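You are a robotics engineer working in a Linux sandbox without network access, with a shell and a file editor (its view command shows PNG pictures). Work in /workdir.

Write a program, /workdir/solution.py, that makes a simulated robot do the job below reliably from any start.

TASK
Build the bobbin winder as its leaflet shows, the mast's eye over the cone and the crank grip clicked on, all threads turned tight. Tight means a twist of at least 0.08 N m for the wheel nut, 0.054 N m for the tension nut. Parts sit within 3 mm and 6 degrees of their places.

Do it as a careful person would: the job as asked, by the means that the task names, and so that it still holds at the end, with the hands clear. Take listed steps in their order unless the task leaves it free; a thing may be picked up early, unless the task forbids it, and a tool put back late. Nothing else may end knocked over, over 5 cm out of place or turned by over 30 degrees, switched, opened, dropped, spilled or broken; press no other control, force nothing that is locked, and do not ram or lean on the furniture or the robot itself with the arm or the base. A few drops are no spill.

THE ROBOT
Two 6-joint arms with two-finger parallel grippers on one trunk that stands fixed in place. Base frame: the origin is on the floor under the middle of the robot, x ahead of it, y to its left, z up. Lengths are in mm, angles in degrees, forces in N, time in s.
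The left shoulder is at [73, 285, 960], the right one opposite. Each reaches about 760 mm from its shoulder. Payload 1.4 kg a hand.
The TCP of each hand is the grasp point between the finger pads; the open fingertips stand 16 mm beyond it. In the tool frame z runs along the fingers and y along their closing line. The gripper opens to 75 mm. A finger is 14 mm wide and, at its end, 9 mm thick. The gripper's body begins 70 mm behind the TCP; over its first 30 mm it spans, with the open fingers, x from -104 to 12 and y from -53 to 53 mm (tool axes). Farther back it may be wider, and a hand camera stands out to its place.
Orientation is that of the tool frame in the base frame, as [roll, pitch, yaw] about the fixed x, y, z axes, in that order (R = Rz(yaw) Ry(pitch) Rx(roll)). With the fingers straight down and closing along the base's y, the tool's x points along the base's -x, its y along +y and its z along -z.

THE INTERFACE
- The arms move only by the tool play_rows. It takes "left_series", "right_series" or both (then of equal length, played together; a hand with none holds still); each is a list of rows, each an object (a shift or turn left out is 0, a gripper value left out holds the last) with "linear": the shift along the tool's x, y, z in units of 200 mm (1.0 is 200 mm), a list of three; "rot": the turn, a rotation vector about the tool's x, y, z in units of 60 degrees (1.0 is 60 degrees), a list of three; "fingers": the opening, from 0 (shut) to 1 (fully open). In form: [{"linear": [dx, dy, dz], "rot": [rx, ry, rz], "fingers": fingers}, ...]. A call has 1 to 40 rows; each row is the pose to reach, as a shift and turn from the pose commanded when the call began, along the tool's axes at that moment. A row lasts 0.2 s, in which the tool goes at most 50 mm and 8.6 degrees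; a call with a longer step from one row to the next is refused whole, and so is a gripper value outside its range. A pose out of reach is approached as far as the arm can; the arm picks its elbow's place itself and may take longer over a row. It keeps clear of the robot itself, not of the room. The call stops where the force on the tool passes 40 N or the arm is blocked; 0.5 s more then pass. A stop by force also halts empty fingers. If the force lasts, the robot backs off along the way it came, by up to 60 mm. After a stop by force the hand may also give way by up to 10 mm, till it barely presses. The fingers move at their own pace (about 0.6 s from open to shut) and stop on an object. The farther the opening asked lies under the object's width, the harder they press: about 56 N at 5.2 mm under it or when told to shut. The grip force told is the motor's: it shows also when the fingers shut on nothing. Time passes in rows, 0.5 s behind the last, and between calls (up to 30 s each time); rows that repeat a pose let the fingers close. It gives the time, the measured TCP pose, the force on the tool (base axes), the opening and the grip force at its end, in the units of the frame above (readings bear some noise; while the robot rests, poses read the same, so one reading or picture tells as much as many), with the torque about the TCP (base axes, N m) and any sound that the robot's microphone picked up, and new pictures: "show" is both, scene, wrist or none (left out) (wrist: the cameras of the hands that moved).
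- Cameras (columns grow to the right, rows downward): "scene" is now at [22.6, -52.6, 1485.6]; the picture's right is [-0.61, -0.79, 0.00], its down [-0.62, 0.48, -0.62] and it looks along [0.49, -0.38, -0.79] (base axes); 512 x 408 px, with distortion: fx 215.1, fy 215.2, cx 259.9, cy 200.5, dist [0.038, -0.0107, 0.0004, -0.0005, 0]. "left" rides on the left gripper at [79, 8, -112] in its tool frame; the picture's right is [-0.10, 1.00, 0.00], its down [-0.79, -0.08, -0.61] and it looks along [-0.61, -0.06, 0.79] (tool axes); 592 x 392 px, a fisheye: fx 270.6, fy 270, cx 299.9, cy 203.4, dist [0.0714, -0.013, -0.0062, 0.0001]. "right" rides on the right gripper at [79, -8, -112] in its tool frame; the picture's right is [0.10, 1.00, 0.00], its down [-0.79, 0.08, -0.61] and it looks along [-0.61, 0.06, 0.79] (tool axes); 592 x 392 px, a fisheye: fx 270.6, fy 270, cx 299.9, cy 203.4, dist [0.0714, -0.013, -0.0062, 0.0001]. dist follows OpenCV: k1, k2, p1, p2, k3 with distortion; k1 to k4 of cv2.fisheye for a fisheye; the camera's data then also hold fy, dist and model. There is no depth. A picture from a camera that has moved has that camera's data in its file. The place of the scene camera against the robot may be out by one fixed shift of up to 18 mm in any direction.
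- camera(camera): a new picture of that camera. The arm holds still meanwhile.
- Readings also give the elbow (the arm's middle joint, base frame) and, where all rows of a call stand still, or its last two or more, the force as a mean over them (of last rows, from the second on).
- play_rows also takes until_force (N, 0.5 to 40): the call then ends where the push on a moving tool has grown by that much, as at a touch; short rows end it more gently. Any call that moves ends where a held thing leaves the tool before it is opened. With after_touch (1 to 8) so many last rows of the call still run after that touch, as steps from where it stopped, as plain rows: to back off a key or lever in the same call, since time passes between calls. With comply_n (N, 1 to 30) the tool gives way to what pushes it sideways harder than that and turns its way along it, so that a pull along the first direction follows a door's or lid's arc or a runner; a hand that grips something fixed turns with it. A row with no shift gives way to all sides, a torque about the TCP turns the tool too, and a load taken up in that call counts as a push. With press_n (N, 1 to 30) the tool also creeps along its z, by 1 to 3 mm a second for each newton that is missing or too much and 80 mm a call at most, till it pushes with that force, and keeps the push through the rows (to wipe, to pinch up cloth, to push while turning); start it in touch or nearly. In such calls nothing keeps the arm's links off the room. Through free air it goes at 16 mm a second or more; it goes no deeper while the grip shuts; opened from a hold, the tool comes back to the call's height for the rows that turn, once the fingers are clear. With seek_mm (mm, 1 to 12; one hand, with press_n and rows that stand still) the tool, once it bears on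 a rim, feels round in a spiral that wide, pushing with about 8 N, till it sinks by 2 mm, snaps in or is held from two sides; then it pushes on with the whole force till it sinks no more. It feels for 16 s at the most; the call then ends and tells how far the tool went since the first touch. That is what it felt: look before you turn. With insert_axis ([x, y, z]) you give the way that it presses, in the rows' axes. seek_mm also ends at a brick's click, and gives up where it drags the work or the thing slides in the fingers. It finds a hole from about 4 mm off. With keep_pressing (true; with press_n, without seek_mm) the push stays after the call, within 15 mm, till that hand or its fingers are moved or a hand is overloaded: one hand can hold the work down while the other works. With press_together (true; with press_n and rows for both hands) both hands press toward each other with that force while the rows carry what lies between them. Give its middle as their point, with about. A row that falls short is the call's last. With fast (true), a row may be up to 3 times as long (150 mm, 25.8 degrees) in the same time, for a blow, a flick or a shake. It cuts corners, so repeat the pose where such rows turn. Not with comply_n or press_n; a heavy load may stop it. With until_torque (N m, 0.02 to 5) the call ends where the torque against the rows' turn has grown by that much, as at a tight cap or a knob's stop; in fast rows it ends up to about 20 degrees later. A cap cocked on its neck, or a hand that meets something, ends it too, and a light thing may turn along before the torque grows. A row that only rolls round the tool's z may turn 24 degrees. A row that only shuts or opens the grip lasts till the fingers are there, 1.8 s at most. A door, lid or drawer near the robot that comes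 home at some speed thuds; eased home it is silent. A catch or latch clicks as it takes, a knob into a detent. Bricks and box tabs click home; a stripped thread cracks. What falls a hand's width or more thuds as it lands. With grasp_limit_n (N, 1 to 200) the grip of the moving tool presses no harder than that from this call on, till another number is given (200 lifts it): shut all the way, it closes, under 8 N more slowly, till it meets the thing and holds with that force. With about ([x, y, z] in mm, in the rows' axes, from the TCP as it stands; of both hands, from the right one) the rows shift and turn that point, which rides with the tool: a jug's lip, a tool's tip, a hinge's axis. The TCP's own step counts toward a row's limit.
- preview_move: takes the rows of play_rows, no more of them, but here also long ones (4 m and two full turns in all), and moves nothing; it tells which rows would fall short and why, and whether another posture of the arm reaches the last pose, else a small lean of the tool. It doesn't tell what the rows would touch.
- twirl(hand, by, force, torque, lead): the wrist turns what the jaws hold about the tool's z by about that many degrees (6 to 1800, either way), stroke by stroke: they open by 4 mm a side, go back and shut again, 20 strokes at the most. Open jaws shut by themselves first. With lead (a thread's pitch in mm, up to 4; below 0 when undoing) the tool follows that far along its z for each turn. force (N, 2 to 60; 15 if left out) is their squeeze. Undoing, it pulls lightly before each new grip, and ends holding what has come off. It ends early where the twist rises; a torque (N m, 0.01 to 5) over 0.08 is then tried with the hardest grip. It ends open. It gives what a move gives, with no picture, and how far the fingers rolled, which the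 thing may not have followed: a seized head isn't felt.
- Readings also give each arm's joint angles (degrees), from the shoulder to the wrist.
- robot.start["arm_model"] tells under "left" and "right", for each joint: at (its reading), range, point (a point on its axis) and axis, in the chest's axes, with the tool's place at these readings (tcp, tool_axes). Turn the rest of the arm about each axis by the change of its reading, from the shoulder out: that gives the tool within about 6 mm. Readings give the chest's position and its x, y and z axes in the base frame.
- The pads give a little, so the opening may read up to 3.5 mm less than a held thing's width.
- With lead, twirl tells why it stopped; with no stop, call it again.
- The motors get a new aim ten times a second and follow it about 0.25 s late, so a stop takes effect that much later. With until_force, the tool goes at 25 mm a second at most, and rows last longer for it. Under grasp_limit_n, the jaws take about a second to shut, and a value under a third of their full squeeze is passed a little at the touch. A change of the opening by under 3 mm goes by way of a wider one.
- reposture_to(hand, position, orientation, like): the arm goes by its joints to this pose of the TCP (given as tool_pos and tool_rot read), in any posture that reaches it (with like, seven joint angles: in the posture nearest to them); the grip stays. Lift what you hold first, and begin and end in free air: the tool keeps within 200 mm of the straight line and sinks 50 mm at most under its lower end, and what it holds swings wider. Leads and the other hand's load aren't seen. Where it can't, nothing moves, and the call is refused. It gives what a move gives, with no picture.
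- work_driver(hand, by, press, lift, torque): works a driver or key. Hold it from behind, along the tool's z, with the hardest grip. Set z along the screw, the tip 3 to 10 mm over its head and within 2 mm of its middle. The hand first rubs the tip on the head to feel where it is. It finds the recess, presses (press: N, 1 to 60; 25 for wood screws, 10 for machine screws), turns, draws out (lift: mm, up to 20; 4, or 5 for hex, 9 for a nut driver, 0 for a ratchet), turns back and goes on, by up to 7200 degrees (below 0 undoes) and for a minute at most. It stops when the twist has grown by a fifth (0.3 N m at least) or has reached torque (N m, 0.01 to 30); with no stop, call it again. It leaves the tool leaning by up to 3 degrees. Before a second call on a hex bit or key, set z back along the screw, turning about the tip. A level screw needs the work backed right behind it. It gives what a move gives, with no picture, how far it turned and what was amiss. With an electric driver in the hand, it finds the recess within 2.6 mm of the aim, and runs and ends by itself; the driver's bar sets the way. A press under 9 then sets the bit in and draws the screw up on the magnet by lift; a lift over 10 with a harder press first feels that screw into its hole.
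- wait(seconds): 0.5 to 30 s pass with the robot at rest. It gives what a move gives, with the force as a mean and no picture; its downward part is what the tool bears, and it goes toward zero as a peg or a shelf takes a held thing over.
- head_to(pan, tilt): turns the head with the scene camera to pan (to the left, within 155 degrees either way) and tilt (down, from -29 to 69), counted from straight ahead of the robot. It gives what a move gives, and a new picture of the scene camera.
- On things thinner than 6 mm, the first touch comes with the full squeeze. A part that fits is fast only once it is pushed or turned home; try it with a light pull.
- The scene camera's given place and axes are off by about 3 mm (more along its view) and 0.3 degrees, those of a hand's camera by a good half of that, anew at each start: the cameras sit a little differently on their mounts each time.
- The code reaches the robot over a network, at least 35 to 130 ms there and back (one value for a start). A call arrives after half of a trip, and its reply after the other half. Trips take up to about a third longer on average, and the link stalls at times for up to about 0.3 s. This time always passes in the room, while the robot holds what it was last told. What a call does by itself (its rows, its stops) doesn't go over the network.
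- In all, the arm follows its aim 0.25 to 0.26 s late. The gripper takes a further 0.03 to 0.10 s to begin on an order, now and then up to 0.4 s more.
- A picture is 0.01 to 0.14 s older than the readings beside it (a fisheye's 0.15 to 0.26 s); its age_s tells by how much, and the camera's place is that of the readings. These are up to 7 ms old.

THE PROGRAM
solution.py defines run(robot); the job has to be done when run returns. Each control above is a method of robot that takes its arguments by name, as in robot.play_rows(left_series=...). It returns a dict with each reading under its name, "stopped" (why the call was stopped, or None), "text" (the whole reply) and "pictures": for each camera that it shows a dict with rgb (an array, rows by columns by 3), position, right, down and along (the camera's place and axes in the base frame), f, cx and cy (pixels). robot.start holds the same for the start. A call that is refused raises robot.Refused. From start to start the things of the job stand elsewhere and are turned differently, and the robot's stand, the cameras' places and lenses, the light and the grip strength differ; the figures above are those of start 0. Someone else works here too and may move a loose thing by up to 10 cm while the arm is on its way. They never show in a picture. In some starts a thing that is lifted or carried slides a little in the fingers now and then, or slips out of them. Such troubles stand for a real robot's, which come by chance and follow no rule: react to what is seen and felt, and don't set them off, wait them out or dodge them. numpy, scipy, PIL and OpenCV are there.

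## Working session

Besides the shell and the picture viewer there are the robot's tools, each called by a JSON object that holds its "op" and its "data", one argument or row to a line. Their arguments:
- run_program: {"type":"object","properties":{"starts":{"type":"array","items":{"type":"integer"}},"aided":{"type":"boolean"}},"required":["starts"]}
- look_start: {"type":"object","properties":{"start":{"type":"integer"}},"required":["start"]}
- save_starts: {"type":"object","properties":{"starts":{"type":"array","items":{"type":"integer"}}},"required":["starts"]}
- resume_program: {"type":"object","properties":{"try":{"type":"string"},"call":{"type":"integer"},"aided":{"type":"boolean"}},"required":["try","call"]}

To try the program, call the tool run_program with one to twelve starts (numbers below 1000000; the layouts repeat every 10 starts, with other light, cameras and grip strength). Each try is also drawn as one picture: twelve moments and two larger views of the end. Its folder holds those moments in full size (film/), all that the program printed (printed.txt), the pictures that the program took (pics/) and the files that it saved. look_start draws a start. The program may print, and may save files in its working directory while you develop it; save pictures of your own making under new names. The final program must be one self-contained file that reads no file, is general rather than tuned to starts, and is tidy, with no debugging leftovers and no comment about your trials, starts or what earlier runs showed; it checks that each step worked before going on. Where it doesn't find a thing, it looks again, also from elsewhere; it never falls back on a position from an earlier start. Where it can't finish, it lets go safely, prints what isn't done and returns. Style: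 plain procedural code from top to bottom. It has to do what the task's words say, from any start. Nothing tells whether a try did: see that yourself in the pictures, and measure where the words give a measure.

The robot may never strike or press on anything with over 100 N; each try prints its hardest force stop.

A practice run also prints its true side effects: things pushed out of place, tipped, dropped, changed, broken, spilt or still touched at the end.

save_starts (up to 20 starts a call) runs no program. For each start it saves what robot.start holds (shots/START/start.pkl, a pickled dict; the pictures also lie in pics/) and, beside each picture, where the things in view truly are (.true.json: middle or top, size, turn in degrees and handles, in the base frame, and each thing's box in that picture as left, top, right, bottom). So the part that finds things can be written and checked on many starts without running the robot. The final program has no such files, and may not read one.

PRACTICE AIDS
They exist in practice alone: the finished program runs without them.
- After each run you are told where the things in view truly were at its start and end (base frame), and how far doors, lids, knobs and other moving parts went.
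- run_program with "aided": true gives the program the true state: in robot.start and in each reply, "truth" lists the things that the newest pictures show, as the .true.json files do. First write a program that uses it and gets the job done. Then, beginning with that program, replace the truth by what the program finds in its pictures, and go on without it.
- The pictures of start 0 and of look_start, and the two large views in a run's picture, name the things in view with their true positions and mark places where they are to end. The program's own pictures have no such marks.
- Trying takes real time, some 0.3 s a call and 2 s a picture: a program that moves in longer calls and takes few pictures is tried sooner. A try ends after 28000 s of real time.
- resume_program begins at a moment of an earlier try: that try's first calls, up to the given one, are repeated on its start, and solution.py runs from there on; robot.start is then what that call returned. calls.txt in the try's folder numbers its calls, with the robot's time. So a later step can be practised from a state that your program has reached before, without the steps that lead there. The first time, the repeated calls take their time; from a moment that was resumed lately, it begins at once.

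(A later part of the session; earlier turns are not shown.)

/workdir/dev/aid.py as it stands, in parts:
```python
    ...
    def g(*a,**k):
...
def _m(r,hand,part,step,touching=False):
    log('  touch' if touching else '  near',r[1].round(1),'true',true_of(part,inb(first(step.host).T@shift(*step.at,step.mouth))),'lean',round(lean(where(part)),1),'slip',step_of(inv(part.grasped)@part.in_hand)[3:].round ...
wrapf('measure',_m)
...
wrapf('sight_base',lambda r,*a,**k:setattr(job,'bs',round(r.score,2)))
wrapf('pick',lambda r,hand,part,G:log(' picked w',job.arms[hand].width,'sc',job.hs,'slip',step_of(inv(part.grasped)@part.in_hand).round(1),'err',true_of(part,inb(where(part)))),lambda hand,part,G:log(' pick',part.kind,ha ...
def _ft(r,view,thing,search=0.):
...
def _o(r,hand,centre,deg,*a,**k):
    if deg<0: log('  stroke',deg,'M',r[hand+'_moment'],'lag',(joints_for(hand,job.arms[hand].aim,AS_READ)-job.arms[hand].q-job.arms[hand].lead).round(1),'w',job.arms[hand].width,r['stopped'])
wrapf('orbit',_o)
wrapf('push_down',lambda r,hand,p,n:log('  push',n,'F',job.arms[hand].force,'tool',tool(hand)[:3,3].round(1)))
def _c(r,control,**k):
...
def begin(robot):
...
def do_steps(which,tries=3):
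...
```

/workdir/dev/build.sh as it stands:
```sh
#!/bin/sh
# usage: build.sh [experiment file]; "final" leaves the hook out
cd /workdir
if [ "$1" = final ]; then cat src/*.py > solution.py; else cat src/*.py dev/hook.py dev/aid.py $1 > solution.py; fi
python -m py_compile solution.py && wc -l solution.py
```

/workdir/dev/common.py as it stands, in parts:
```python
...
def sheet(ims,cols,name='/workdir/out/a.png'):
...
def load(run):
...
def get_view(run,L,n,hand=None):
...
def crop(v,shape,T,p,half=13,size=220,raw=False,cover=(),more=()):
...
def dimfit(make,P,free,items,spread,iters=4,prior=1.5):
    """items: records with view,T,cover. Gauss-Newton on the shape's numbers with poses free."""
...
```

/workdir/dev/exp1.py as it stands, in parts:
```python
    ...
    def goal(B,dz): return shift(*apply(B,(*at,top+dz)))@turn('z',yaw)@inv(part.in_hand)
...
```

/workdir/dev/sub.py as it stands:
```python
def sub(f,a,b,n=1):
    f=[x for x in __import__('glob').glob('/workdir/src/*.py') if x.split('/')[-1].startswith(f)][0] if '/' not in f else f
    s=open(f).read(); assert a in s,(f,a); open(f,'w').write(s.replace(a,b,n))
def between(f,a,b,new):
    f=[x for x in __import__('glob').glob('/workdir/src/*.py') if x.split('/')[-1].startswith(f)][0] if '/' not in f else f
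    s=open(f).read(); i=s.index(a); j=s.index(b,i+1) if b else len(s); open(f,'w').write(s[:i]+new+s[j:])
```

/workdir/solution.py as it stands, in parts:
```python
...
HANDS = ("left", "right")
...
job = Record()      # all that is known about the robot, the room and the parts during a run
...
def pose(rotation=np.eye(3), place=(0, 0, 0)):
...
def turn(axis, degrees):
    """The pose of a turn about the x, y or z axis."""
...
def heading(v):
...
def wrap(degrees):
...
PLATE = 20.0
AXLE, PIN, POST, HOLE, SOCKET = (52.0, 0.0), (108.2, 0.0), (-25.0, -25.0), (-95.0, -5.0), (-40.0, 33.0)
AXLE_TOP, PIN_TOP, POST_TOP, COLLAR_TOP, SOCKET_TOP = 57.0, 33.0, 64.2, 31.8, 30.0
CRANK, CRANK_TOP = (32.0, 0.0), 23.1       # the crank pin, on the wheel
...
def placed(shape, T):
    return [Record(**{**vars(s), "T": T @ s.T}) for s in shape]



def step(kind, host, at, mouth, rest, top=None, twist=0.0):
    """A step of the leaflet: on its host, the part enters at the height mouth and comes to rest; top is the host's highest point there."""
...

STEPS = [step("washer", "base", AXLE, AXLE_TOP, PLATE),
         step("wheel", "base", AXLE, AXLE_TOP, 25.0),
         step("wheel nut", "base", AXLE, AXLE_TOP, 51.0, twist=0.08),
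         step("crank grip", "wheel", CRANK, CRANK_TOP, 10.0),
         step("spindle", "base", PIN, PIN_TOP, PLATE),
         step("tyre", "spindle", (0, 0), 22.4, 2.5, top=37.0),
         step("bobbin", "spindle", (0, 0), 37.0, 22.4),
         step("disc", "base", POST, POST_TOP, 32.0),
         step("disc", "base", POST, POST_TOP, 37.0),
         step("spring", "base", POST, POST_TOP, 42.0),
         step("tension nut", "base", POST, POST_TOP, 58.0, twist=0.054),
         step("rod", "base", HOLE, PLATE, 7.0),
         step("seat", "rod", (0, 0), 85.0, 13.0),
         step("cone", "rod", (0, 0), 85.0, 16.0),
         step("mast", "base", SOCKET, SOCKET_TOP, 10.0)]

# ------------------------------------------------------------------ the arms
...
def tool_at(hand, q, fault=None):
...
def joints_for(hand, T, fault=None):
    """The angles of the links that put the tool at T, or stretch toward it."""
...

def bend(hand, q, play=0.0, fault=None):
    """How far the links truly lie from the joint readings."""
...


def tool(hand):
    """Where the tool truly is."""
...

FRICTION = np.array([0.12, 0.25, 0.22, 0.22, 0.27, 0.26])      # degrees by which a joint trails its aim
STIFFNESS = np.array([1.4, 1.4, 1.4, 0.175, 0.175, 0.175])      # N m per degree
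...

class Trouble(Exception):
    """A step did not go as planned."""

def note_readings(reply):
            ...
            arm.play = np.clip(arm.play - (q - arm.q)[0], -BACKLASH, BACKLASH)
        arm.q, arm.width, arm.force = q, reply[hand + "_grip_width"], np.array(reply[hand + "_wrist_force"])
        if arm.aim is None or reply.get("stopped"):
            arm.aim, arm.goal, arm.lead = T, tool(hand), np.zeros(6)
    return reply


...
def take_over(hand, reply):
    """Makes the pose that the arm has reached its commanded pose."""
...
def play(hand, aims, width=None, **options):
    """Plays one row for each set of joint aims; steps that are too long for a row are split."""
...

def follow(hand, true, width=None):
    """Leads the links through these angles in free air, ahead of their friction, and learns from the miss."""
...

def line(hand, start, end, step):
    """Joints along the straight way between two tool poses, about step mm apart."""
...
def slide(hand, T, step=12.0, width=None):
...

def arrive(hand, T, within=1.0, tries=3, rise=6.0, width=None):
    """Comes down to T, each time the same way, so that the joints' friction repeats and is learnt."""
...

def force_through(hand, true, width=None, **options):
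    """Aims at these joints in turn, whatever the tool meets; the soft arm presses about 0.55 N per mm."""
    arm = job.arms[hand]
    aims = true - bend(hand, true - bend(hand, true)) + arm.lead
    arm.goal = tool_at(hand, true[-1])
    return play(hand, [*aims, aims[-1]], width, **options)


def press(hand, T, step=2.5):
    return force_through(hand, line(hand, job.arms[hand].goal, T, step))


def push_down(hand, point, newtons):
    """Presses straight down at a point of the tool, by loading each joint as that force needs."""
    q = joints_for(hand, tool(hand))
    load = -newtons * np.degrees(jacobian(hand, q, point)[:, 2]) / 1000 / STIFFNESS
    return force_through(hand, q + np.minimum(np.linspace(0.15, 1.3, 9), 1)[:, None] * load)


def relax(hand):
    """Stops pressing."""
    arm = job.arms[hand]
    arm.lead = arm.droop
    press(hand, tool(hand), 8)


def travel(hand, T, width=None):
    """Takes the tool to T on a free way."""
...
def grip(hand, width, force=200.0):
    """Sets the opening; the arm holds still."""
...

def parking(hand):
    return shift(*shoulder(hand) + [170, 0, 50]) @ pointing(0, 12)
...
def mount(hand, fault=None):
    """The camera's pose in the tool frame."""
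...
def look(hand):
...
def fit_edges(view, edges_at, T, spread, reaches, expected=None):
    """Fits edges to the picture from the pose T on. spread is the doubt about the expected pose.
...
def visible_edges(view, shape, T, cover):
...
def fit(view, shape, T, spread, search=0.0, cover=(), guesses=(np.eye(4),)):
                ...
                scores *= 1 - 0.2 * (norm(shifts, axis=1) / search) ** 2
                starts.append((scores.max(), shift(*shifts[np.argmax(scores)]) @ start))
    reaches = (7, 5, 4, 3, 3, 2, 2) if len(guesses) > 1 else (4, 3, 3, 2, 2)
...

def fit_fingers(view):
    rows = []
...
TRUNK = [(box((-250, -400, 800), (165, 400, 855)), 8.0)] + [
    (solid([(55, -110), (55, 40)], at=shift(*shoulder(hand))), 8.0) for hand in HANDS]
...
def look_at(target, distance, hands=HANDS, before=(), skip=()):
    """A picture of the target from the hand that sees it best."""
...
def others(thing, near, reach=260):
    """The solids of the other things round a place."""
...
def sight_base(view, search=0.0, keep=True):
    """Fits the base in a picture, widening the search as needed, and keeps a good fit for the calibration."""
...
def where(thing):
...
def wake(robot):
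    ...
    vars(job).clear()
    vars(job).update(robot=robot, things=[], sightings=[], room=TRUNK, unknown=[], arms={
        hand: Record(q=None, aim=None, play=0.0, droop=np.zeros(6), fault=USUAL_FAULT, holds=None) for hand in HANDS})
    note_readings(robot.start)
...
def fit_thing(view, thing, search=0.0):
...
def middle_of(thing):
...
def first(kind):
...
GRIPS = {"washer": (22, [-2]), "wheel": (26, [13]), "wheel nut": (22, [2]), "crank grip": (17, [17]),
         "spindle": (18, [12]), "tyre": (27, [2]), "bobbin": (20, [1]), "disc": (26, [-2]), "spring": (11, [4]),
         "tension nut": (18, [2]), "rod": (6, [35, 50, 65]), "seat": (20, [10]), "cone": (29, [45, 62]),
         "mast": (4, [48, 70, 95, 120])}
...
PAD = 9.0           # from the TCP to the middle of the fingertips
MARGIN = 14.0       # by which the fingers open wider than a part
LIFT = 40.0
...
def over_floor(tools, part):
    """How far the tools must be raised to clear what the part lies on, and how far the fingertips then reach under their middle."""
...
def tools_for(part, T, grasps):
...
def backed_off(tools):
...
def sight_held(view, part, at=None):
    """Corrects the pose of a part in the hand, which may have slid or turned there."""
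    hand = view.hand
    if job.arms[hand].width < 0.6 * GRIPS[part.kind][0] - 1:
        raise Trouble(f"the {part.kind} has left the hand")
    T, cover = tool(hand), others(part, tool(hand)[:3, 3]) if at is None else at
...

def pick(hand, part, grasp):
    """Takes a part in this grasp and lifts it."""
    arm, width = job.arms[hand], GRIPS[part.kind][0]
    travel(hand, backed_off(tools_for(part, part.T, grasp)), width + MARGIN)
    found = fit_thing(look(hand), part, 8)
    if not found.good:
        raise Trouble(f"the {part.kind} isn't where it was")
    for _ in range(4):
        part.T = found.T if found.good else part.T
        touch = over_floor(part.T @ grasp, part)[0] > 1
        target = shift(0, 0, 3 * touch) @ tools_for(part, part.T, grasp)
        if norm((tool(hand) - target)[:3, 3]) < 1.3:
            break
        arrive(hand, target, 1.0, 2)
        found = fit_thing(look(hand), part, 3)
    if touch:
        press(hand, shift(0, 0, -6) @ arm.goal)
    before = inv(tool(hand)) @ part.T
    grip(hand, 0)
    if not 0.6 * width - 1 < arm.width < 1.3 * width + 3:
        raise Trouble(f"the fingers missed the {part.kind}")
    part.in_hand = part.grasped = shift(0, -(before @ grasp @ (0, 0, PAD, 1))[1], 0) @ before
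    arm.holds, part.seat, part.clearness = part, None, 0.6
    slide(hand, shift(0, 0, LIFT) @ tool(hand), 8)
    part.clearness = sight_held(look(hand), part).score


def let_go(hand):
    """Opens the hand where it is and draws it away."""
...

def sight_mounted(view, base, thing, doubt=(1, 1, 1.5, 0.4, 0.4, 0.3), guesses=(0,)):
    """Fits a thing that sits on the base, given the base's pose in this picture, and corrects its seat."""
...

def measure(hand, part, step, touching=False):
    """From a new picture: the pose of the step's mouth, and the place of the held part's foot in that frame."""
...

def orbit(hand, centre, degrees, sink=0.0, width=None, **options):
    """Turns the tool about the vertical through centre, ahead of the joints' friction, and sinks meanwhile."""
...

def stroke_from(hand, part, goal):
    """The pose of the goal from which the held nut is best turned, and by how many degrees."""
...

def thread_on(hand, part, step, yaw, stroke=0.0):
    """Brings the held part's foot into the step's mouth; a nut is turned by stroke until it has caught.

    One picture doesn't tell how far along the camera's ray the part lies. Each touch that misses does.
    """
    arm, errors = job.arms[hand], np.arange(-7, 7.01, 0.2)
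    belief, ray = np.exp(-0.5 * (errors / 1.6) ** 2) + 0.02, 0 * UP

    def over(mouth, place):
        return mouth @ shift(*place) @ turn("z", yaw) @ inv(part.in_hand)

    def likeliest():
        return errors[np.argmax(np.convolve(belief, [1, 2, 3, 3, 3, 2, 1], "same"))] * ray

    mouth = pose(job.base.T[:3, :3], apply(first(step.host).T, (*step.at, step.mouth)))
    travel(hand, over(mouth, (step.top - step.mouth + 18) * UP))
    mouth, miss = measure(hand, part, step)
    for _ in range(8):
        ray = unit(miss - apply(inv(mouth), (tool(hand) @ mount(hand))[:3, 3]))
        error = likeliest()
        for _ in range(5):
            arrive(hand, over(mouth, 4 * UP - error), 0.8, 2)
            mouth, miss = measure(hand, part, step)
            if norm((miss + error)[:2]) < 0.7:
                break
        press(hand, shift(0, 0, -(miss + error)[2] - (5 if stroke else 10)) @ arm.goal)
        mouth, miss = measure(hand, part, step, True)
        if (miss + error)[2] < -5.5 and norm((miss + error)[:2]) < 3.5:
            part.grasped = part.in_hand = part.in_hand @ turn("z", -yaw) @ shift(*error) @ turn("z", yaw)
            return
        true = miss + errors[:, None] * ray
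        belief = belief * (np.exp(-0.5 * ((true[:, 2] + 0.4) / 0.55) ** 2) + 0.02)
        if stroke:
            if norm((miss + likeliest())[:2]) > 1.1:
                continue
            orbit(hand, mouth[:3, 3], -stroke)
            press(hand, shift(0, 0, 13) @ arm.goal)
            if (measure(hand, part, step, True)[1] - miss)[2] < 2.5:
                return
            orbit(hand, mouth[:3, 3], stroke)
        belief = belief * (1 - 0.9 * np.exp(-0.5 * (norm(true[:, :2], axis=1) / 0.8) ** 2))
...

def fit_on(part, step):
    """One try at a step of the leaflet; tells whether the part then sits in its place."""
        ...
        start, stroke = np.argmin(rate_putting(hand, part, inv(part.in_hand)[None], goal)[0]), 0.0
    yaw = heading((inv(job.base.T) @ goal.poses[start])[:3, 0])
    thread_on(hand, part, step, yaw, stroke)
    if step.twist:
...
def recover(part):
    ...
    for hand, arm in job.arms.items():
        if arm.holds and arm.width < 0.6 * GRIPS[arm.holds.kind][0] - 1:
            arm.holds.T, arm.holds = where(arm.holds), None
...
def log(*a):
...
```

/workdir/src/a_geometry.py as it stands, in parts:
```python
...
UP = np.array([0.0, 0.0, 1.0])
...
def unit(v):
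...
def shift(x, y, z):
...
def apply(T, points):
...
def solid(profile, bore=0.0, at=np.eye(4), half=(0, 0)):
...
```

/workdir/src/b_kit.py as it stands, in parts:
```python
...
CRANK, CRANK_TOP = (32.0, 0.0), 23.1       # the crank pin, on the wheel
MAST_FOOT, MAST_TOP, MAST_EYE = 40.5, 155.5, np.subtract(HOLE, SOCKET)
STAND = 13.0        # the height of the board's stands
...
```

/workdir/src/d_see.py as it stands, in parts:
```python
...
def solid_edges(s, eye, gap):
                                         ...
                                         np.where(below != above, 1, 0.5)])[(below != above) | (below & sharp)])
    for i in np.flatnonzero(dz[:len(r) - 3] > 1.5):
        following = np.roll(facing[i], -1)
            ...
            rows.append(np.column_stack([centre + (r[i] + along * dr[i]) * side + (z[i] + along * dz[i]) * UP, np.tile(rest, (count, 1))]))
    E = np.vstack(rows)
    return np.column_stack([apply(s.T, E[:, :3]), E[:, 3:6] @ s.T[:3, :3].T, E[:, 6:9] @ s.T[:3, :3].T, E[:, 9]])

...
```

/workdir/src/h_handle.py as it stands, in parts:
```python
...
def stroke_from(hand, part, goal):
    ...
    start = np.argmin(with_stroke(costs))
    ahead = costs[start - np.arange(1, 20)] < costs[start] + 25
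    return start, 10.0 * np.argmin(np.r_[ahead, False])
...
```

View /workdir/out/a.png

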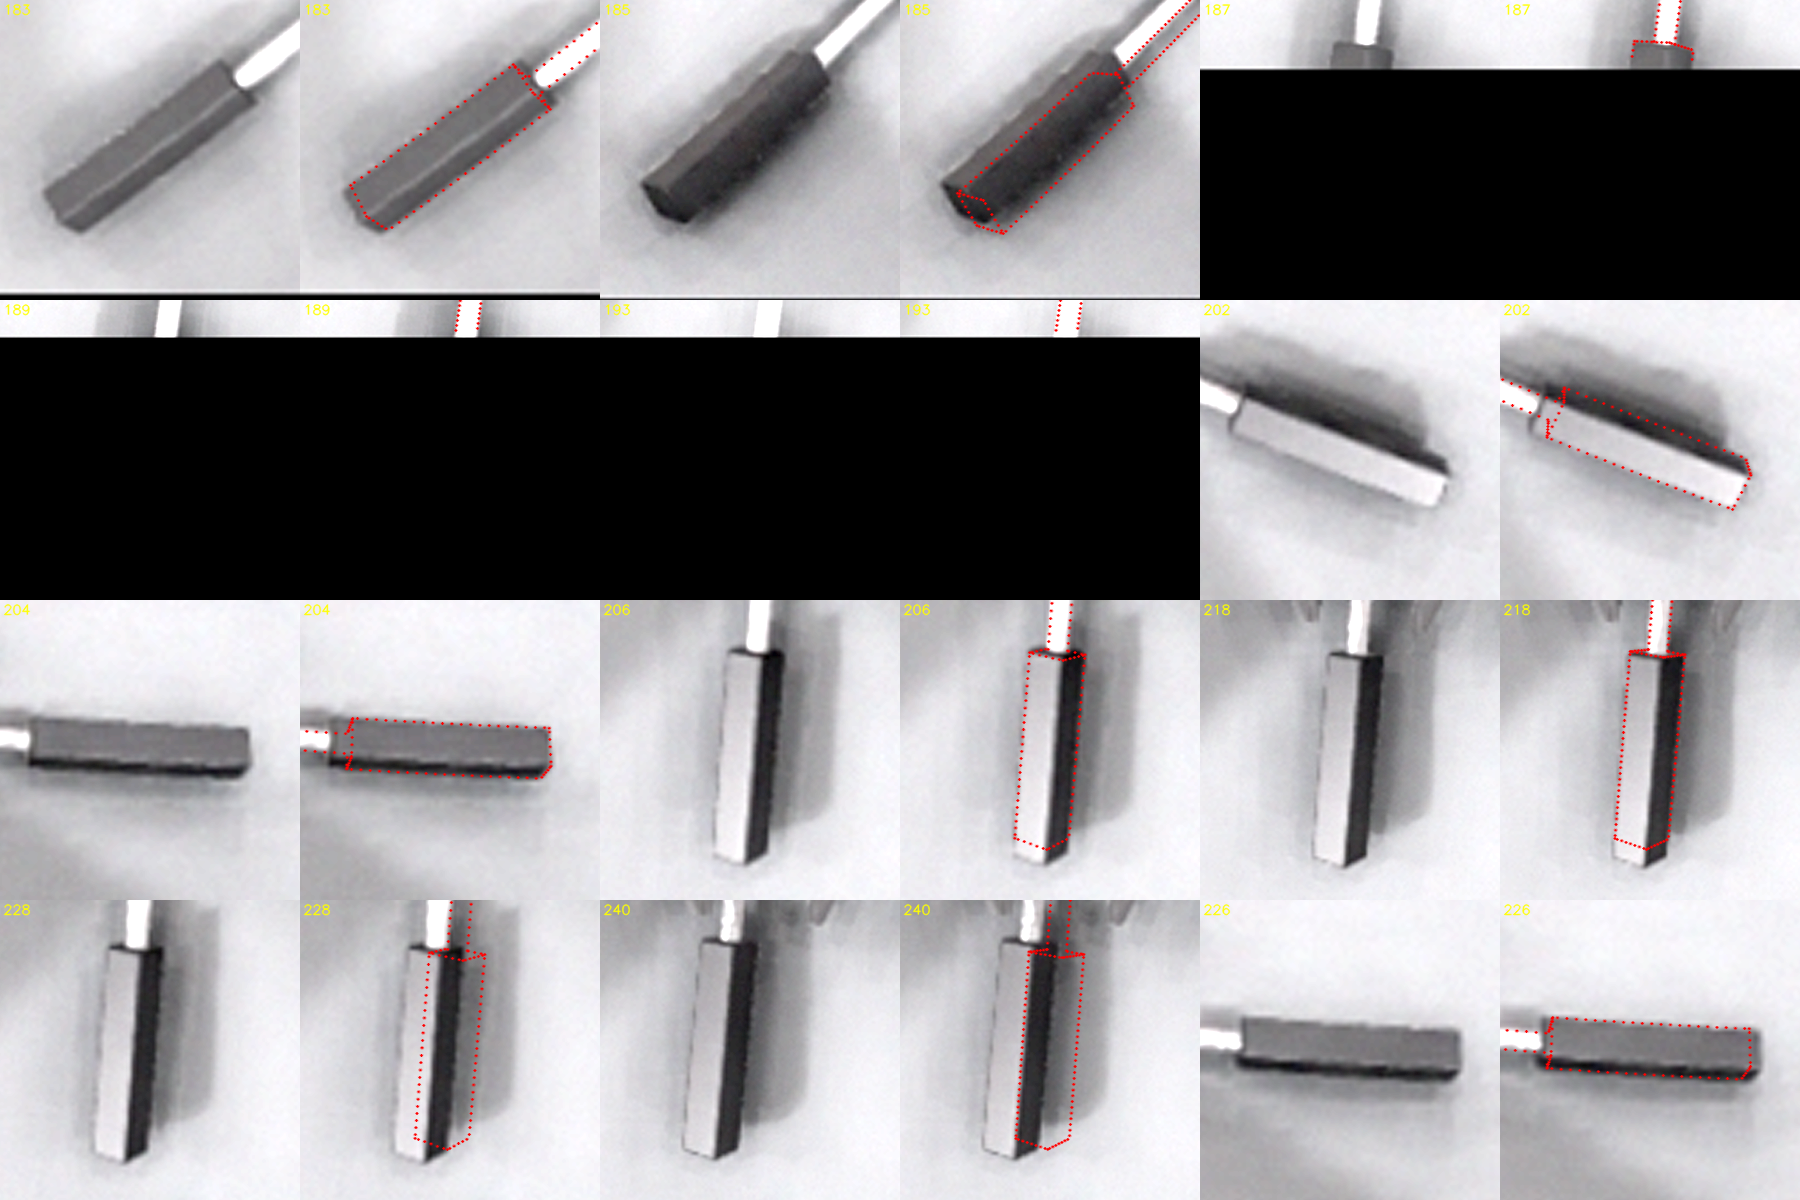

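```bash
cd /workdir; python - <<'E'
exec(open('dev/sub.py').read())
between('d','''    for i in np.flatnonzero(dz[:len(r) - 3] > 1.5):''','''    E = np.vstack(rows)
    return np.column_stack([apply(s.T''','''    corner = abs(out[:, :2]).min(1) > 1e-6
    for i in np.flatnonzero(dz[:len(r) - 3] > 1.5):
        before, after = np.roll(facing[i], 1), np.roll(facing[i], -1)
        lines = [(out[k], centres[k], 0.5) for k in np.flatnonzero(corner & (before > 0) & (after > 0) & (r[i] < 1))]
        for k in np.flatnonzero((facing[i] > 0) != (after > 0)):
            share, j = facing[i, k] / (facing[i, k] - after[k]), (k + 1) % len(out)
            lines.append((unit(out[k] + share * (out[j] - out[k])), centres[k if corner[k] else j], 1))
        for side, centre, weight in lines:
            count = int(length[i] / gap) + 1
            along = (np.arange(count)[:, None] + 0.5) / count
            rest = np.r_[unit(dr[i] * side + dz[i] * UP), nr[i] * side + nz[i] * UP, weight]
            rows.append(np.column_stack([centre + (r[i] + along * dr[i]) * side + (z[i] + along * dz[i]) * UP, np.tile(rest, (count, 1))]))
''')
sub('b','MAST_FOOT, MAST_TOP, MAST_EYE = 40.5,','MAST_FOOT, MAST_TOP, MAST_EYE = 44.0,')
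E
cat > /tmp/a.py <<'E'
exec(open('/workdir/dev/common.py').read())
run,L=load('015_start47'); ims=[]; items=[]
for n in (183,185,187,189,193,202,204,206,209,212,215,218,224,226,228,231,240):
    v=get_view(run,L,n); F=[e for e in L if e[0]=='fit' and e[1]==n and e[2]=='mast']
    e=max(F,key=lambda e:e[5]); v.T=e[7]
    fs=[fit(v,SHAPES['mast'],shift(dx,dy,0)@e[4],(2,2,3,2,2,2),0,e[8]) for dx in (-3,0,3) for dy in (-3,0,3)]
    f=max(fs,key=lambda f:f.score); print(n,round(e[5],2),round(f.score,2),f.count,np.sort([g.score for g in fs]))
    items.append(Record(view=v,T=f.T,cover=e[8]))
def make(P): return [box((-P['w'],-P['w'],0),(P['w'],P['w'],P['f'])),bar((0,0,P['f']),(0,0,P['t']),P['r']),bar((0,0,P['t']),(*0.9*MAST_EYE,P['t']),P['r']),solid([(P['e'],-P['h']),(P['e'],P['h'])],P['b'],shift(*MAST_EYE,P['t']))]
P=dimfit(make,dict(w=4,f=44,t=155.5,r=2,e=7,h=1.6,b=3.8),list('wftrehb'),items,(1.5,1.5,3,1,1,1.5))
for m in items[:1]+items[1:2]+items[5:7]+items[12:14]:
    ims+=[crop(m.view,make(P),m.T,p,34,300,cover=m.cover) for p in ((0,0,22),(-30,-20,155))]
sheet(ims,6)
E
python /tmp/a.py
```

```text
183 0.62 0.65 326 [0.51 0.54 0.56 0.58 0.59 0.62 0.62 0.65 0.65]
185 0.55 0.67 427 [0.37 0.38 0.49 0.51 0.55 0.55 0.57 0.57 0.67]
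187 0.67 0.64 357 [0.3  0.39 0.47 0.5  0.51 0.54 0.57 0.64 0.64]
189 0.64 0.63 397 [0.24 0.31 0.34 0.34 0.35 0.4  0.51 0.55 0.63]
193 0.64 0.66 339 [0.22 0.27 0.34 0.36 0.42 0.43 0.45 0.6  0.66]
202 0.6 0.62 325 [0.46 0.46 0.47 0.51 0.52 0.53 0.54 0.55 0.62]
204 0.6 0.62 318 [0.45 0.47 0.48 0.49 0.51 0.52 0.54 0.55 0.62]
206 0.76 0.8 244 [0.37 0.41 0.43 0.47 0.5  0.58 0.73 0.76 0.8 ]
209 0.69 0.72 252 [0.33 0.36 0.37 0.37 0.39 0.52 0.63 0.65 0.72]
212 0.68 0.73 254 [0.3  0.35 0.36 0.37 0.37 0.54 0.62 0.67 0.73]
215 0.66 0.72 252 [0.29 0.33 0.34 0.34 0.46 0.49 0.6  0.64 0.72]
218 0.67 0.72 252 [0.31 0.33 0.35 0.37 0.4  0.5  0.61 0.64 0.72]
224 0.55 0.61 334 [0.37 0.38 0.44 0.47 0.51 0.52 0.56 0.56 0.61]
226 0.58 0.6 319 [0.46 0.49 0.51 0.51 0.53 0.55 0.58 0.59 0.6 ]
228 0.6 0.8 237 [0.36 0.4  0.4  0.41 0.44 0.62 0.63 0.65 0.8 ]
231 0.42 0.72 228 [0.36 0.37 0.4  0.41 0.41 0.42 0.42 0.49 0.72]
240 0.42 0.46 249 [0.39 0.41 0.41 0.43 0.43 0.43 0.43 0.45 0.46]
score 0.681 17 {'w': (3.94, 0.02), 'f': (44.15, 0.12), 't': (155.42, 0.26), 'r': (1.87, 0.02), 'e': (6.95, 0.1), 'h': (1.44, 0.1), 'b': (4.18, 0.24)}
```

```bash
cd /workdir; cp -r src out/src_015; python - <<'E'
exec(open('dev/sub.py').read())
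between('c','FRICTION = np','class Trouble','''FRICTION = np.array([0.23, 0.36, 0.28, 0.22, 0.22, 0.2])       # degrees by which a link trails its aim
DROOP = np.array([0, 0, -0.1, 0, 0, 0])
STIFFNESS = np.array([1.4, 1.4, 1.4, 0.175, 0.175, 0.175])      # N m per degree
BACKLASH = 0.11
SHUT = 0.8          # the opening asked to hold a thing; empty fingers reach it and feel no force


''')
sub('c','''        arm.q, arm.width, arm.force = q, reply[hand + "_grip_width"], np.array(reply[hand + "_wrist_force"])
        if arm.aim is None or reply.get("stopped"):
            arm.aim, arm.goal, arm.lead = T, tool(hand), np.zeros(6)
    return reply
''','''        arm.q, arm.width, arm.squeeze = q, reply[hand + "_grip_width"], reply[hand + "_finger_force"]
        if arm.aim is None or reply.get("stopped"):
            arm.aim, arm.goal, arm.led, arm.way = T, tool(hand), q, np.zeros(6)
    job.heard += [line for line in reply["text"].splitlines() if line.startswith("heard")]
    return reply
''')
between('c','def follow(','def line(','''def force_through(hand, true, width=None, **options):
    """Aims at these joints in turn, ahead of their friction, whatever the tool meets; it presses about 0.5 N per mm."""
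    arm, aims = job.arms[hand], []
    for q in true - bend(hand, true - bend(hand, true)):
        arm.way, arm.led = np.clip(arm.way + (q - arm.led) / 0.06, -1, 1), q
        aims.append(q + DROOP + FRICTION * arm.way)
    arm.goal = tool_at(hand, true[-1])
    return play(hand, [*aims, aims[-1]], width, **options)


def follow(hand, true, width=None):
    """Leads the links through these angles in free air."""
    arm = job.arms[hand]
    reply = force_through(hand, true, width)
    if reply["stopped"]:
        raise Trouble(f"the {hand} arm was stopped: {reply['stopped']}")
    if abs(arm.led - arm.q).max() > 3.5:
        take_over(hand, reply)
        raise Trouble(f"something holds the {hand} arm back")


''')
between('c','def arrive(','def push_down(','''def way_down(hand, T, rise):
    """Joints that come straight down to T from rise mm above it, after each has taken up its friction."""
    true = joints_for(hand, shift(0, 0, np.linspace(rise, 0, int(rise / 1.5) + 2)) @ T)
    swerve = np.maximum(0.4 - abs(true[2] - true[0]), 0) * np.sign(true[-1] - true[0] + 0.01)
    true[:2] -= [swerve, swerve / 2]
    return np.vstack([line(hand, tool(hand), shift(0, 0, rise - 1) @ T, 8), true[:1], true])


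def arrive(hand, T, within=1.3):
    aim = T
    for _ in range(3):
        follow(hand, way_down(hand, aim, 6))
        miss = (T - tool(hand))[:3, 3]
        if norm(miss) < within:
            return
        aim = shift(*np.clip(0.8 * miss, -1.5, 1.5)) @ aim


def press(hand, T, step=2.5):
    return force_through(hand, line(hand, job.arms[hand].goal, T, step))


''')
between('c','def relax(','def travel(','''def relax(hand):
    """Stops pressing."""
    arm = job.arms[hand]
    arm.goal, arm.led, arm.way = tool(hand), arm.q, np.zeros(6)
    play(hand, [arm.q + DROOP] * 2)


''')
sub('c','''def parking(hand):''','''def has_hold(hand):
    return job.arms[hand].squeeze > 4


def parking(hand):''')
sub('e','sightings=[], room=TRUNK,','sightings=[], heard=[], room=TRUNK,')
sub('e','play=0.0, droop=np.zeros(6), fault','play=0.0, fault')
# several starts for a fit
between('d','''                starts.append((scores.max()''','def fit_fingers','''                for _ in range(max(3 // len(guesses), 1)):
                    best = shifts[np.argmax(scores)]
                    starts.append((scores.max(), shift(*best) @ start))
                    scores[norm(shifts - best, axis=1) < distance / 70] = 0
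    reaches = (7, 5, 4, 3, 3, 2, 2) if len(guesses) > 1 else (4, 3, 3, 2, 2)
    starts.sort(key=lambda start: -start[0])
    return max((fit_edges(view, lambda at: visible_edges(view, shape, at, cover), start, spread, reaches, T)
                for rating, start in starts[:4] if rating >= 0.8 * starts[0][0]), key=lambda found: found.score)


''')
between('b','STEPS = [',None,'''STEPS = [step("washer", "base", AXLE, AXLE_TOP, PLATE),
         step("wheel", "base", AXLE, AXLE_TOP, 25.0),
         step("wheel nut", "base", AXLE, AXLE_TOP, 51.0, twist=0.08),
         step("crank grip", "wheel", CRANK, CRANK_TOP, 10.0),
         step("spindle", "base", PIN, PIN_TOP, PLATE),
         step("tyre", "spindle", (0, 0), 22.4, 4.0, top=37.0),
         step("bobbin", "spindle", (0, 0), 37.0, 22.4),
         step("disc", "base", POST, POST_TOP, 32.0),
         step("disc", "base", POST, POST_TOP, 37.0),
         step("spring", "base", POST, POST_TOP, 42.0),
         step("tension nut", "base", POST, POST_TOP, 58.0, twist=0.054),
         step("rod", "base", HOLE, PLATE, 6.0),
         step("seat", "rod", (0, 0), 85.0, 14.0),
         step("cone", "rod", (0, 0), 85.0, 18.0),
         step("mast", "base", SOCKET, SOCKET_TOP, 10.0)]
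''')
sub('b','''for s in shape]



def step''','''for s in shape]


def step''')
sub('h','''    if job.arms[hand].width < 0.6 * GRIPS[part.kind][0] - 1:
        raise Trouble(f"the {part.kind} has left the hand")''','''    if not has_hold(hand):
        raise Trouble(f"the {part.kind} has left the hand")''')
between('h','def pick(','def let_go(','''def pick(hand, part, grasp):
    """Takes a part in this grasp and lifts it."""
    arm, width = job.arms[hand], GRIPS[part.kind][0]
    travel(hand, backed_off(tools_for(part, part.T, grasp)), width + MARGIN)
    touch = over_floor(part.T @ grasp, part)[0] > 1
    for search in (8, 4, 3, 3):
        found = fit_thing(look(hand), part, search)
        if not found.good and search > 4:
            raise Trouble(f"the {part.kind} isn't where it was")
        part.T = found.T if found.good else part.T
        target = shift(0, 0, 4 * touch) @ tools_for(part, part.T, grasp)
        if norm((tool(hand) - target)[:3, 3] * (1, 1, 1 - 0.6 * touch)) < 1.6:
            break
        arrive(hand, target)
    if touch:
        press(hand, shift(0, 0, -9) @ arm.goal, 2)
        relax(hand)
    before = inv(tool(hand)) @ part.T
    grip(hand, SHUT)
    if not (has_hold(hand) and 0.6 * width - 2 < arm.width < 1.3 * width + 7):
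        raise Trouble(f"the fingers missed the {part.kind}")
    part.in_hand = part.grasped = shift(0, -(before @ grasp @ (0, 0, PAD, 1))[1], 0) @ before
    arm.holds, part.seat, part.clearness = part, None, 0.6
    slide(hand, shift(0, 0, LIFT) @ tool(hand), 8)
    part.clearness = sight_held(look(hand), part).score


''')
between('h','def sight_mounted(','def measure(','''def sight_mounted(view, base, thing, doubt=(1, 1, 1.5, 0.4, 0.4, 0.3), search=0.0):
    """Fits a thing that sits on the base, given the base's pose in this picture, and corrects its seat."""
    cover = placed(others(thing, thing.T[:3, 3]), base @ inv(job.base.T))
    found = fit(view, thing.shape, base @ thing.seat, doubt, search, cover)
    found.good = found.score > 0.42 and found.count > 15
    if found.good:
        thing.seat = inv(base) @ found.T
        thing.T = job.base.T @ thing.seat
    return found


''')
between('h','def orbit(','def stroke_from(','''def orbit(hand, centre, degrees, sink=0.0, **options):
    """Turns the tool about the vertical through centre, and sinks meanwhile."""
    share = np.linspace(0, 1, int(abs(degrees) / 7.4) + 2)[1:]
    tools = shift(*centre) @ shift(0, 0, -sink * share) @ turn("z", degrees * share) @ shift(*-centre) @ job.arms[hand].goal
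    return force_through(hand, joints_for(hand, tools), **options)


''')
between('h','def thread_on(','def fit_on(','''def thread_on(hand, part, step, yaw, stroke=0.0):
    """Brings the held part's foot into the step's mouth; a nut is turned by stroke until it has caught.

    A picture hardly tells how far along the camera's ray the part lies. Each touch that misses rules some errors out.
    """
    def over(place):
        return mouth @ shift(*place) @ turn("z", yaw) @ inv(part.in_hand)

    def likeliest():
        near = np.exp(-0.5 * np.sum((errors[:300, None, :2] - errors[:, :2]) ** 2, -1) / 0.6 ** 2) * belief
        weights = near[np.argmax(near.sum(1))]
        return weights @ errors / weights.sum()

    arm, rng, depth = job.arms[hand], np.random.default_rng(0), 4.5 if stroke else 7.0
    mouth = pose(job.base.T[:3, :3], apply(first(step.host).T, (*step.at, step.mouth)))
    travel(hand, over((step.top - step.mouth + 16) * UP))
    mouth, miss = measure(hand, part, step)
    follow(hand, way_down(hand, over(5 * UP), 7))
    mouth, miss = measure(hand, part, step)
    ray = unit(miss - apply(inv(mouth), (tool(hand) @ mount(hand))[:3, 3]))
    errors = 0.35 * rng.standard_t(3, (2000, 3)) + 1.2 * rng.standard_t(3, (2000, 1)) * ray
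    belief, drift = np.ones(len(errors)), np.clip(0.6 * miss, -1.5, 1.5) * (1, 1, 0)
    for _ in range(16):
        error = likeliest()
        force_through(hand, way_down(hand, over(-error - drift - depth * UP), depth + 4.5))
        mouth, miss = measure(hand, part, step, True)
        if not stroke and -5 < (miss + error)[2] < -2.2:
            press(hand, shift(0, 0, -5) @ arm.goal)
            mouth, miss = measure(hand, part, step, True)
        if not stroke and (miss + error)[2] <= -5 and norm((miss + error)[:2]) < 4:
            return
        drift = np.clip(drift + 0.4 * (miss + error), -3, 3) * (1, 1, 0)
        belief = belief * (np.exp(-0.5 * ((miss + errors)[:, 2] + 0.4) ** 2 / 0.7 ** 2) + 0.1)
        if stroke:
            if norm((miss + likeliest())[:2]) > 1.1:
                continue
            orbit(hand, mouth[:3, 3], -stroke)
            press(hand, shift(0, 0, 12) @ arm.goal)
            if (measure(hand, part, step, True)[1] - miss)[2] < 2.5:
                return
            orbit(hand, mouth[:3, 3], stroke)
        belief = belief * (1 - 0.85 * np.exp(-0.5 * np.sum((miss + errors)[:, :2] ** 2, 1) / 0.55 ** 2))
    raise Trouble(f"the {part.kind} didn't go on")


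def wiggle(hand, centre, radius):
    """Circles the aim twice on the level, and turns it a little to and fro."""
    angles = np.radians(np.r_[0:720:60, 0])
    x, y = radius * np.r_[np.ones(12), 0] * np.array([np.cos(angles), np.sin(angles)])
    force_through(hand, joints_for(hand, shift(x, y, 0) @ shift(*centre) @ turn("z", x) @ shift(*-centre) @ job.arms[hand].goal))


def lower(hand, part, step):
    """Lowers the entered part bit by bit to its seat; where it snags, it is wiggled. The cone is kept over the middle."""
    arm, snags = job.arms[hand], 0
    seat = apply(first(step.host).T, (*step.at, step.rest))
    mouth, miss = measure(hand, part, step, True)
    for _ in range(25):
        before = apply(inv(mouth), where(part)[:3, 3])
        high = before[2] + step.mouth - step.rest
        aside = mouth[:3, :3] @ (before * (-0.7, -0.7, 0)) * (part.kind == "cone")
        press(hand, shift(*aside + ((tool(hand) - arm.goal)[2, 3] - np.clip(high + 5, 5, 9)) * UP) @ arm.goal, 3)
        if (before - apply(inv(mouth), where(part)[:3, 3]))[2] < 4 or high < 5 or part.kind == "cone" and high < 30:
            mouth, miss = measure(hand, part, step, True)
            high = miss[2] + step.mouth - step.rest
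            if (tool(hand) - arm.goal)[2, 3] > 3:
                if high < (2.5 if snags < 2 else 4):
                    return
                snags += 1
                if snags > 5:
                    break
                wiggle(hand, seat, 1 + 0.6 * snags)
    raise Trouble(f"the {part.kind} is stuck over its seat")


def click_on(hand, part):
    for newtons in (8, 14, 22):
        if job.heard[-1:] == ["heard: snap"]:
            return
        push_down(hand, part.in_hand[:3, 3], newtons)
    if job.heard[-1:] != ["heard: snap"]:
        raise Trouble(f"the {part.kind} didn't click")


def tighten(hand, part, step, stroke):
    """Turns the nut that has caught, stroke by stroke, until the twist has risen twice running with the nut on its seat."""
    stops = 0
    relax(hand)
    centre, start = where(part)[:3, 3], job.arms[hand].goal
    for _ in range(int(3300 / stroke) + 2):
        grip(hand, GRIPS[part.kind][0] + 10)
        orbit(hand, centre, min(stroke, wrap(heading(start[:3, 1]) + stroke - heading(tool(hand)[:3, 1]))))
        grip(hand, SHUT, 12)
        stops = stops + 1 if orbit(hand, centre, -stroke, stroke / 360, until_torque=step.twist + 0.05)["stopped"] else 0
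        if stops == 2:
            return
    raise Trouble(f"the {part.kind} didn't get tight")


def is_seated(hand, part, step):
    """Whether the part sits where its step wants it, by a new picture or, failing that, by one from another side."""
    seat, views = apply(inv(job.base.T) @ first(step.host).T, (*step.at, step.rest)), [look(hand)]
    yaw = heading((inv(job.base.T) @ part.T)[:3, 0])
    for _ in range(2):
        part.seat = shift(*seat) @ turn("z", yaw)
        part.T = job.base.T @ part.seat
        found = sight_mounted(views[-1], sight_base(views[-1]).T, part, (1, 1, 1.5, *[2 if part.kind == "cone" else 0.5] * 2, 1.5), 4)
        miss = part.seat[:3, 3] - seat
        if found.good and norm(miss[:2]) < 1.8 and abs(miss[2]) < 2.5:
            return True
        if len(views) < 2:
            views.append(look_at(middle_of(part), 200, HANDS, views, [part]))
    part.seat = None
    return False


''')
sub('h','''        if arm.holds and arm.width < 0.6 * GRIPS[arm.holds.kind][0] - 1:''','''        if arm.holds and not has_hold(hand):''')
sub('h','''    yaw = heading((inv(job.base.T) @ goal.poses[start])[:3, 0])
''','''    yaw, job.heard = heading((inv(job.base.T) @ goal.poses[start])[:3, 0]), []
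''')
sub('dev/aid.py',"'F',job.arms[hand].force.round(0))","'F',np.round(job.robot.last[hand+'_wrist_force']))")
sub('dev/aid.py',"'F',job.arms[hand].force,","'F',job.robot.last[hand+'_wrist_force'],")
sub('dev/aid.py',"-job.arms[hand].q-job.arms[hand].lead)","-job.arms[hand].q)")
sub('dev/aid.py',"log(' picked w',job.arms[hand].width,","log(' picked w',job.arms[hand].width,job.arms[hand].squeeze,")
E
cat > dev/exp7.py <<'E'

def main(robot):
    begin(robot)
    k=int(_os.getcwd().split('start')[-1])%10
    do_steps({0:[0,1,2,3,14],3:[4,5,6,7,8,9,10],7:[11,12,13,14]}.get(k),2)
E
dev/build.sh dev/exp7.py; grep -n "\.force\b\|\.lead\|droop" solution.py
```

```text
2056 solution.py
```

```bash
cd /workdir; python - <<'E'
exec(open('dev/sub.py').read())
sub('h','np.arange(1, 20)] < costs[start] + 25','np.arange(1, 17)] < costs[start] + 25')
E
dev/build.sh dev/exp7.py
```

```text
2056 solution.py
```

{"op": "run_program", "data": {
  "starts": [40,43,47],
  "aided": true
}}

```text
start 40: the program ran to its end; ended at 837 s after 360 calls; force stops 0; side effects: none; picture: runs/018_start40/film.png
truly, at the start (base frame, mm): winder base middle [572.0, -241.0, 772.0], turned -82.0 degrees; thrust washer middle [402.0, -104.0, 755.0], turned -80.0 degrees; drive wheel middle [468.0, -608.0, 753.0], turned 116.0 degrees; winder spindle middle [496.0, -476.0, 758.0], turned 66.0 degrees; rubber tyre middle [407.0, -299.0, 744.0], turned -126.0 degrees; plastic bobbin middle [342.0, -234.0, 746.0], turned -16.0 degrees; tension disc middle [412.0, -163.0, 755.0], turned -80.0 degrees; tension disc middle [422.0, -222.0, 755.0], turned -80.0 degrees; tension spring middle [383.0, -387.0, 748.0], turned 47.0 degrees; cone rod middle [589.0, -444.0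, 788.0], turned -81.0 degrees; cone seat middle [356.0, -513.0, 754.0], turned 75.0 degrees; winding cone middle [280.0, -401.0, 788.0], turned 39.0 degrees; thread mast middle [524.0, -548.0, 748.0], turned 77.0 degrees; wheel nut middle [424.0, -436.0, 745.0], turned 25.0 degrees; crank grip middle [459.0, -349.0, 757.0], turned 119.0 degrees; tension nut middle [296.0, -256.0, 745.0], turned -93.0 degrees
truly, at the end (base frame, mm): winder base middle [572.0, -241.0, 772.0], turned -82.0 degrees; thrust washer middle [580.0, -293.0, 763.0], turned -100.0 degrees; drive wheel middle [579.0, -293.0, 778.0], turned -157.0 degrees; winder spindle middle [532.0, -434.0, 758.0], turned 66.0 degrees; rubber tyre middle [407.0, -299.0, 744.0], turned -126.0 degrees; plastic bobbin middle [342.0, -234.0, 746.0], turned -16.0 degrees; tension disc middle [412.0, -163.0, 755.0], turned -80.0 degrees; tension disc middle [422.0, -222.0, 755.0], turned -80.0 degrees; tension spring middle [383.0, -387.0, 748.0], turned 47.0 degrees; cone rod middle [589.0, -444.0, 788.0], turned -81.0 degrees; cone seat middle [356.0, -513.0, 754.0], turned 75.0 degrees; winding cone middle [280.0, -401.0, 788.0], turned 39.0 degrees; thread mast middle [299.0, -79.0, 748.0], turned -7.0 degrees; wheel nut middle [579.0, -292.0, 797.0], turned -75.0 degrees; crank grip middle [466.0, -393.0, 757.0], turned 122.0 degrees; tension nut middle [296.0, -256.0, 745.0], turned -93.0 degrees
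washer:0 wheel:0 wheel nut:0 crank grip:FAIL mast:FAIL

start 43: the program ran to its end; ended at 859 s after 471 calls; force stops 0; side effects: none; picture: runs/018_start43/film.png
truly, at the start (base frame, mm): winder base middle [487.0, -197.0, 772.0], turned -90.0 degrees; thrust washer middle [340.0, -14.0, 755.0], turned -81.0 degrees; drive wheel middle [343.0, -314.0, 753.0], turned -98.0 degrees; winder spindle middle [208.0, -16.0, 758.0], turned 98.0 degrees; rubber tyre middle [215.0, -149.0, 744.0], turned 131.0 degrees; plastic bobbin middle [262.0, -315.0, 746.0], turned 50.0 degrees; tension disc middle [349.0, -73.0, 755.0], turned -81.0 degrees; tension disc middle [358.0, -133.0, 755.0], turned -81.0 degrees; tension spring middle [247.0, -240.0, 748.0], turned 157.0 degrees; cone rod middle [490.0, -403.0, 788.0], turned -89.0 degrees; cone seat middle [313.0, -211.0, 754.0], turned 174.0 degrees; winding cone middle [288.0, -473.0, 788.0], turned 137.0 degrees; thread mast middle [428.0, -465.0, 748.0], turned -136.0 degrees; wheel nut middle [352.0, 73.0, 745.0], turned -74.0 degrees; crank grip middle [474.0, -4.0, 757.0], turned 34.0 degrees; tension nut middle [213.0, -345.0, 745.0], turned 145.0 degrees
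truly, at the end (base frame, mm): winder base middle [487.0, -197.0, 772.0], turned -90.0 degrees; thrust washer middle [340.0, -14.0, 755.0], turned -81.0 degrees; drive wheel middle [341.0, -320.0, 753.0], turned -90.0 degrees; winder spindle middle [486.0, -305.0, 779.0], turned 146.0 degrees; rubber tyre middle [487.0, -304.0, 769.0], turned 171.0 degrees; plastic bobbin middle [486.0, -304.0, 788.0], turned 124.0 degrees; tension disc middle [462.0, -171.0, 775.0], turned -80.0 degrees; tension disc middle [461.0, -172.0, 780.0], turned -91.0 degrees; cone rod middle [490.0, -403.0, 788.0], turned -89.0 degrees; cone seat middle [316.0, -211.0, 754.0], turned 173.0 degrees; winding cone middle [288.0, -473.0, 788.0], turned 137.0 degrees; thread mast middle [428.0, -465.0, 748.0], turned -136.0 degrees; wheel nut middle [352.0, 73.0, 745.0], turned -74.0 degrees; crank grip middle [474.0, -4.0, 757.0], turned 34.0 degrees; tension nut middle [462.0, -172.0, 803.0], turned 43.0 degrees; disc board middle [349.0, -73.0, 746.0], turned -81.0 degrees
spindle:0 tyre:0 bobbin:0 disc:0 disc:0 spring:1 tension nut:0

start 47: the program ran to its end; ended at 434 s after 212 calls; force stops 0; side effects: none; picture: runs/018_start47/film.png
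truly, at the start (base frame, mm): winder base middle [522.0, -210.0, 772.0], turned 72.0 degrees; thrust washer middle [390.0, -170.0, 755.0], turned -90.0 degrees; drive wheel middle [421.0, -620.0, 753.0], turned -175.0 degrees; winder spindle middle [270.0, -196.0, 758.0], turned 98.0 degrees; rubber tyre middle [356.0, -527.0, 744.0], turned -84.0 degrees; plastic bobbin middle [364.0, -92.0, 746.0], turned 90.0 degrees; tension disc middle [390.0, -230.0, 755.0], turned -90.0 degrees; tension disc middle [390.0, -290.0, 755.0], turned -90.0 degrees; tension spring middle [507.0, -611.0, 748.0], turned 75.0 degrees; cone rod middle [577.0, -500.0, 788.0], turned -94.0 degrees; cone seat middle [365.0, -367.0, 754.0], turned -65.0 degrees; winding cone middle [504.0, -404.0, 788.0], turned -48.0 degrees; thread mast middle [366.0, -508.0, 748.0], turned -156.0 degrees; wheel nut middle [318.0, -102.0, 745.0], turned -124.0 degrees; crank grip middle [329.0, -197.0, 757.0], turned 177.0 degrees; tension nut middle [440.0, -412.0, 745.0], turned 163.0 degrees
truly, at the end (base frame, mm): winder base middle [522.0, -210.0, 772.0], turned 72.0 degrees; thrust washer middle [390.0, -170.0, 755.0], turned -90.0 degrees; drive wheel middle [421.0, -620.0, 753.0], turned -175.0 degrees; winder spindle middle [270.0, -196.0, 758.0], turned 98.0 degrees; rubber tyre middle [356.0, -527.0, 744.0], turned -84.0 degrees; plastic bobbin middle [364.0, -92.0, 746.0], turned 90.0 degrees; tension disc middle [390.0, -230.0, 755.0], turned -90.0 degrees; tension disc middle [390.0, -290.0, 755.0], turned -90.0 degrees; tension spring middle [507.0, -611.0, 748.0], turned 75.0 degrees; cone rod middle [498.0, -301.0, 788.0], turned -63.0 degrees; cone seat middle [498.0, -301.0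, 774.0], turned -52.0 degrees; winding cone middle [499.0, -301.0, 812.0], turned -35.0 degrees; thread mast middle [312.0, -337.0, 748.0], turned -172.0 degrees; wheel nut middle [318.0, -102.0, 745.0], turned -124.0 degrees; crank grip middle [329.0, -197.0, 757.0], turned 177.0 degrees; tension nut middle [440.0, -412.0, 745.0], turned 163.0 degrees
rod:0 seat:0 cone:0 mast:FAIL
```

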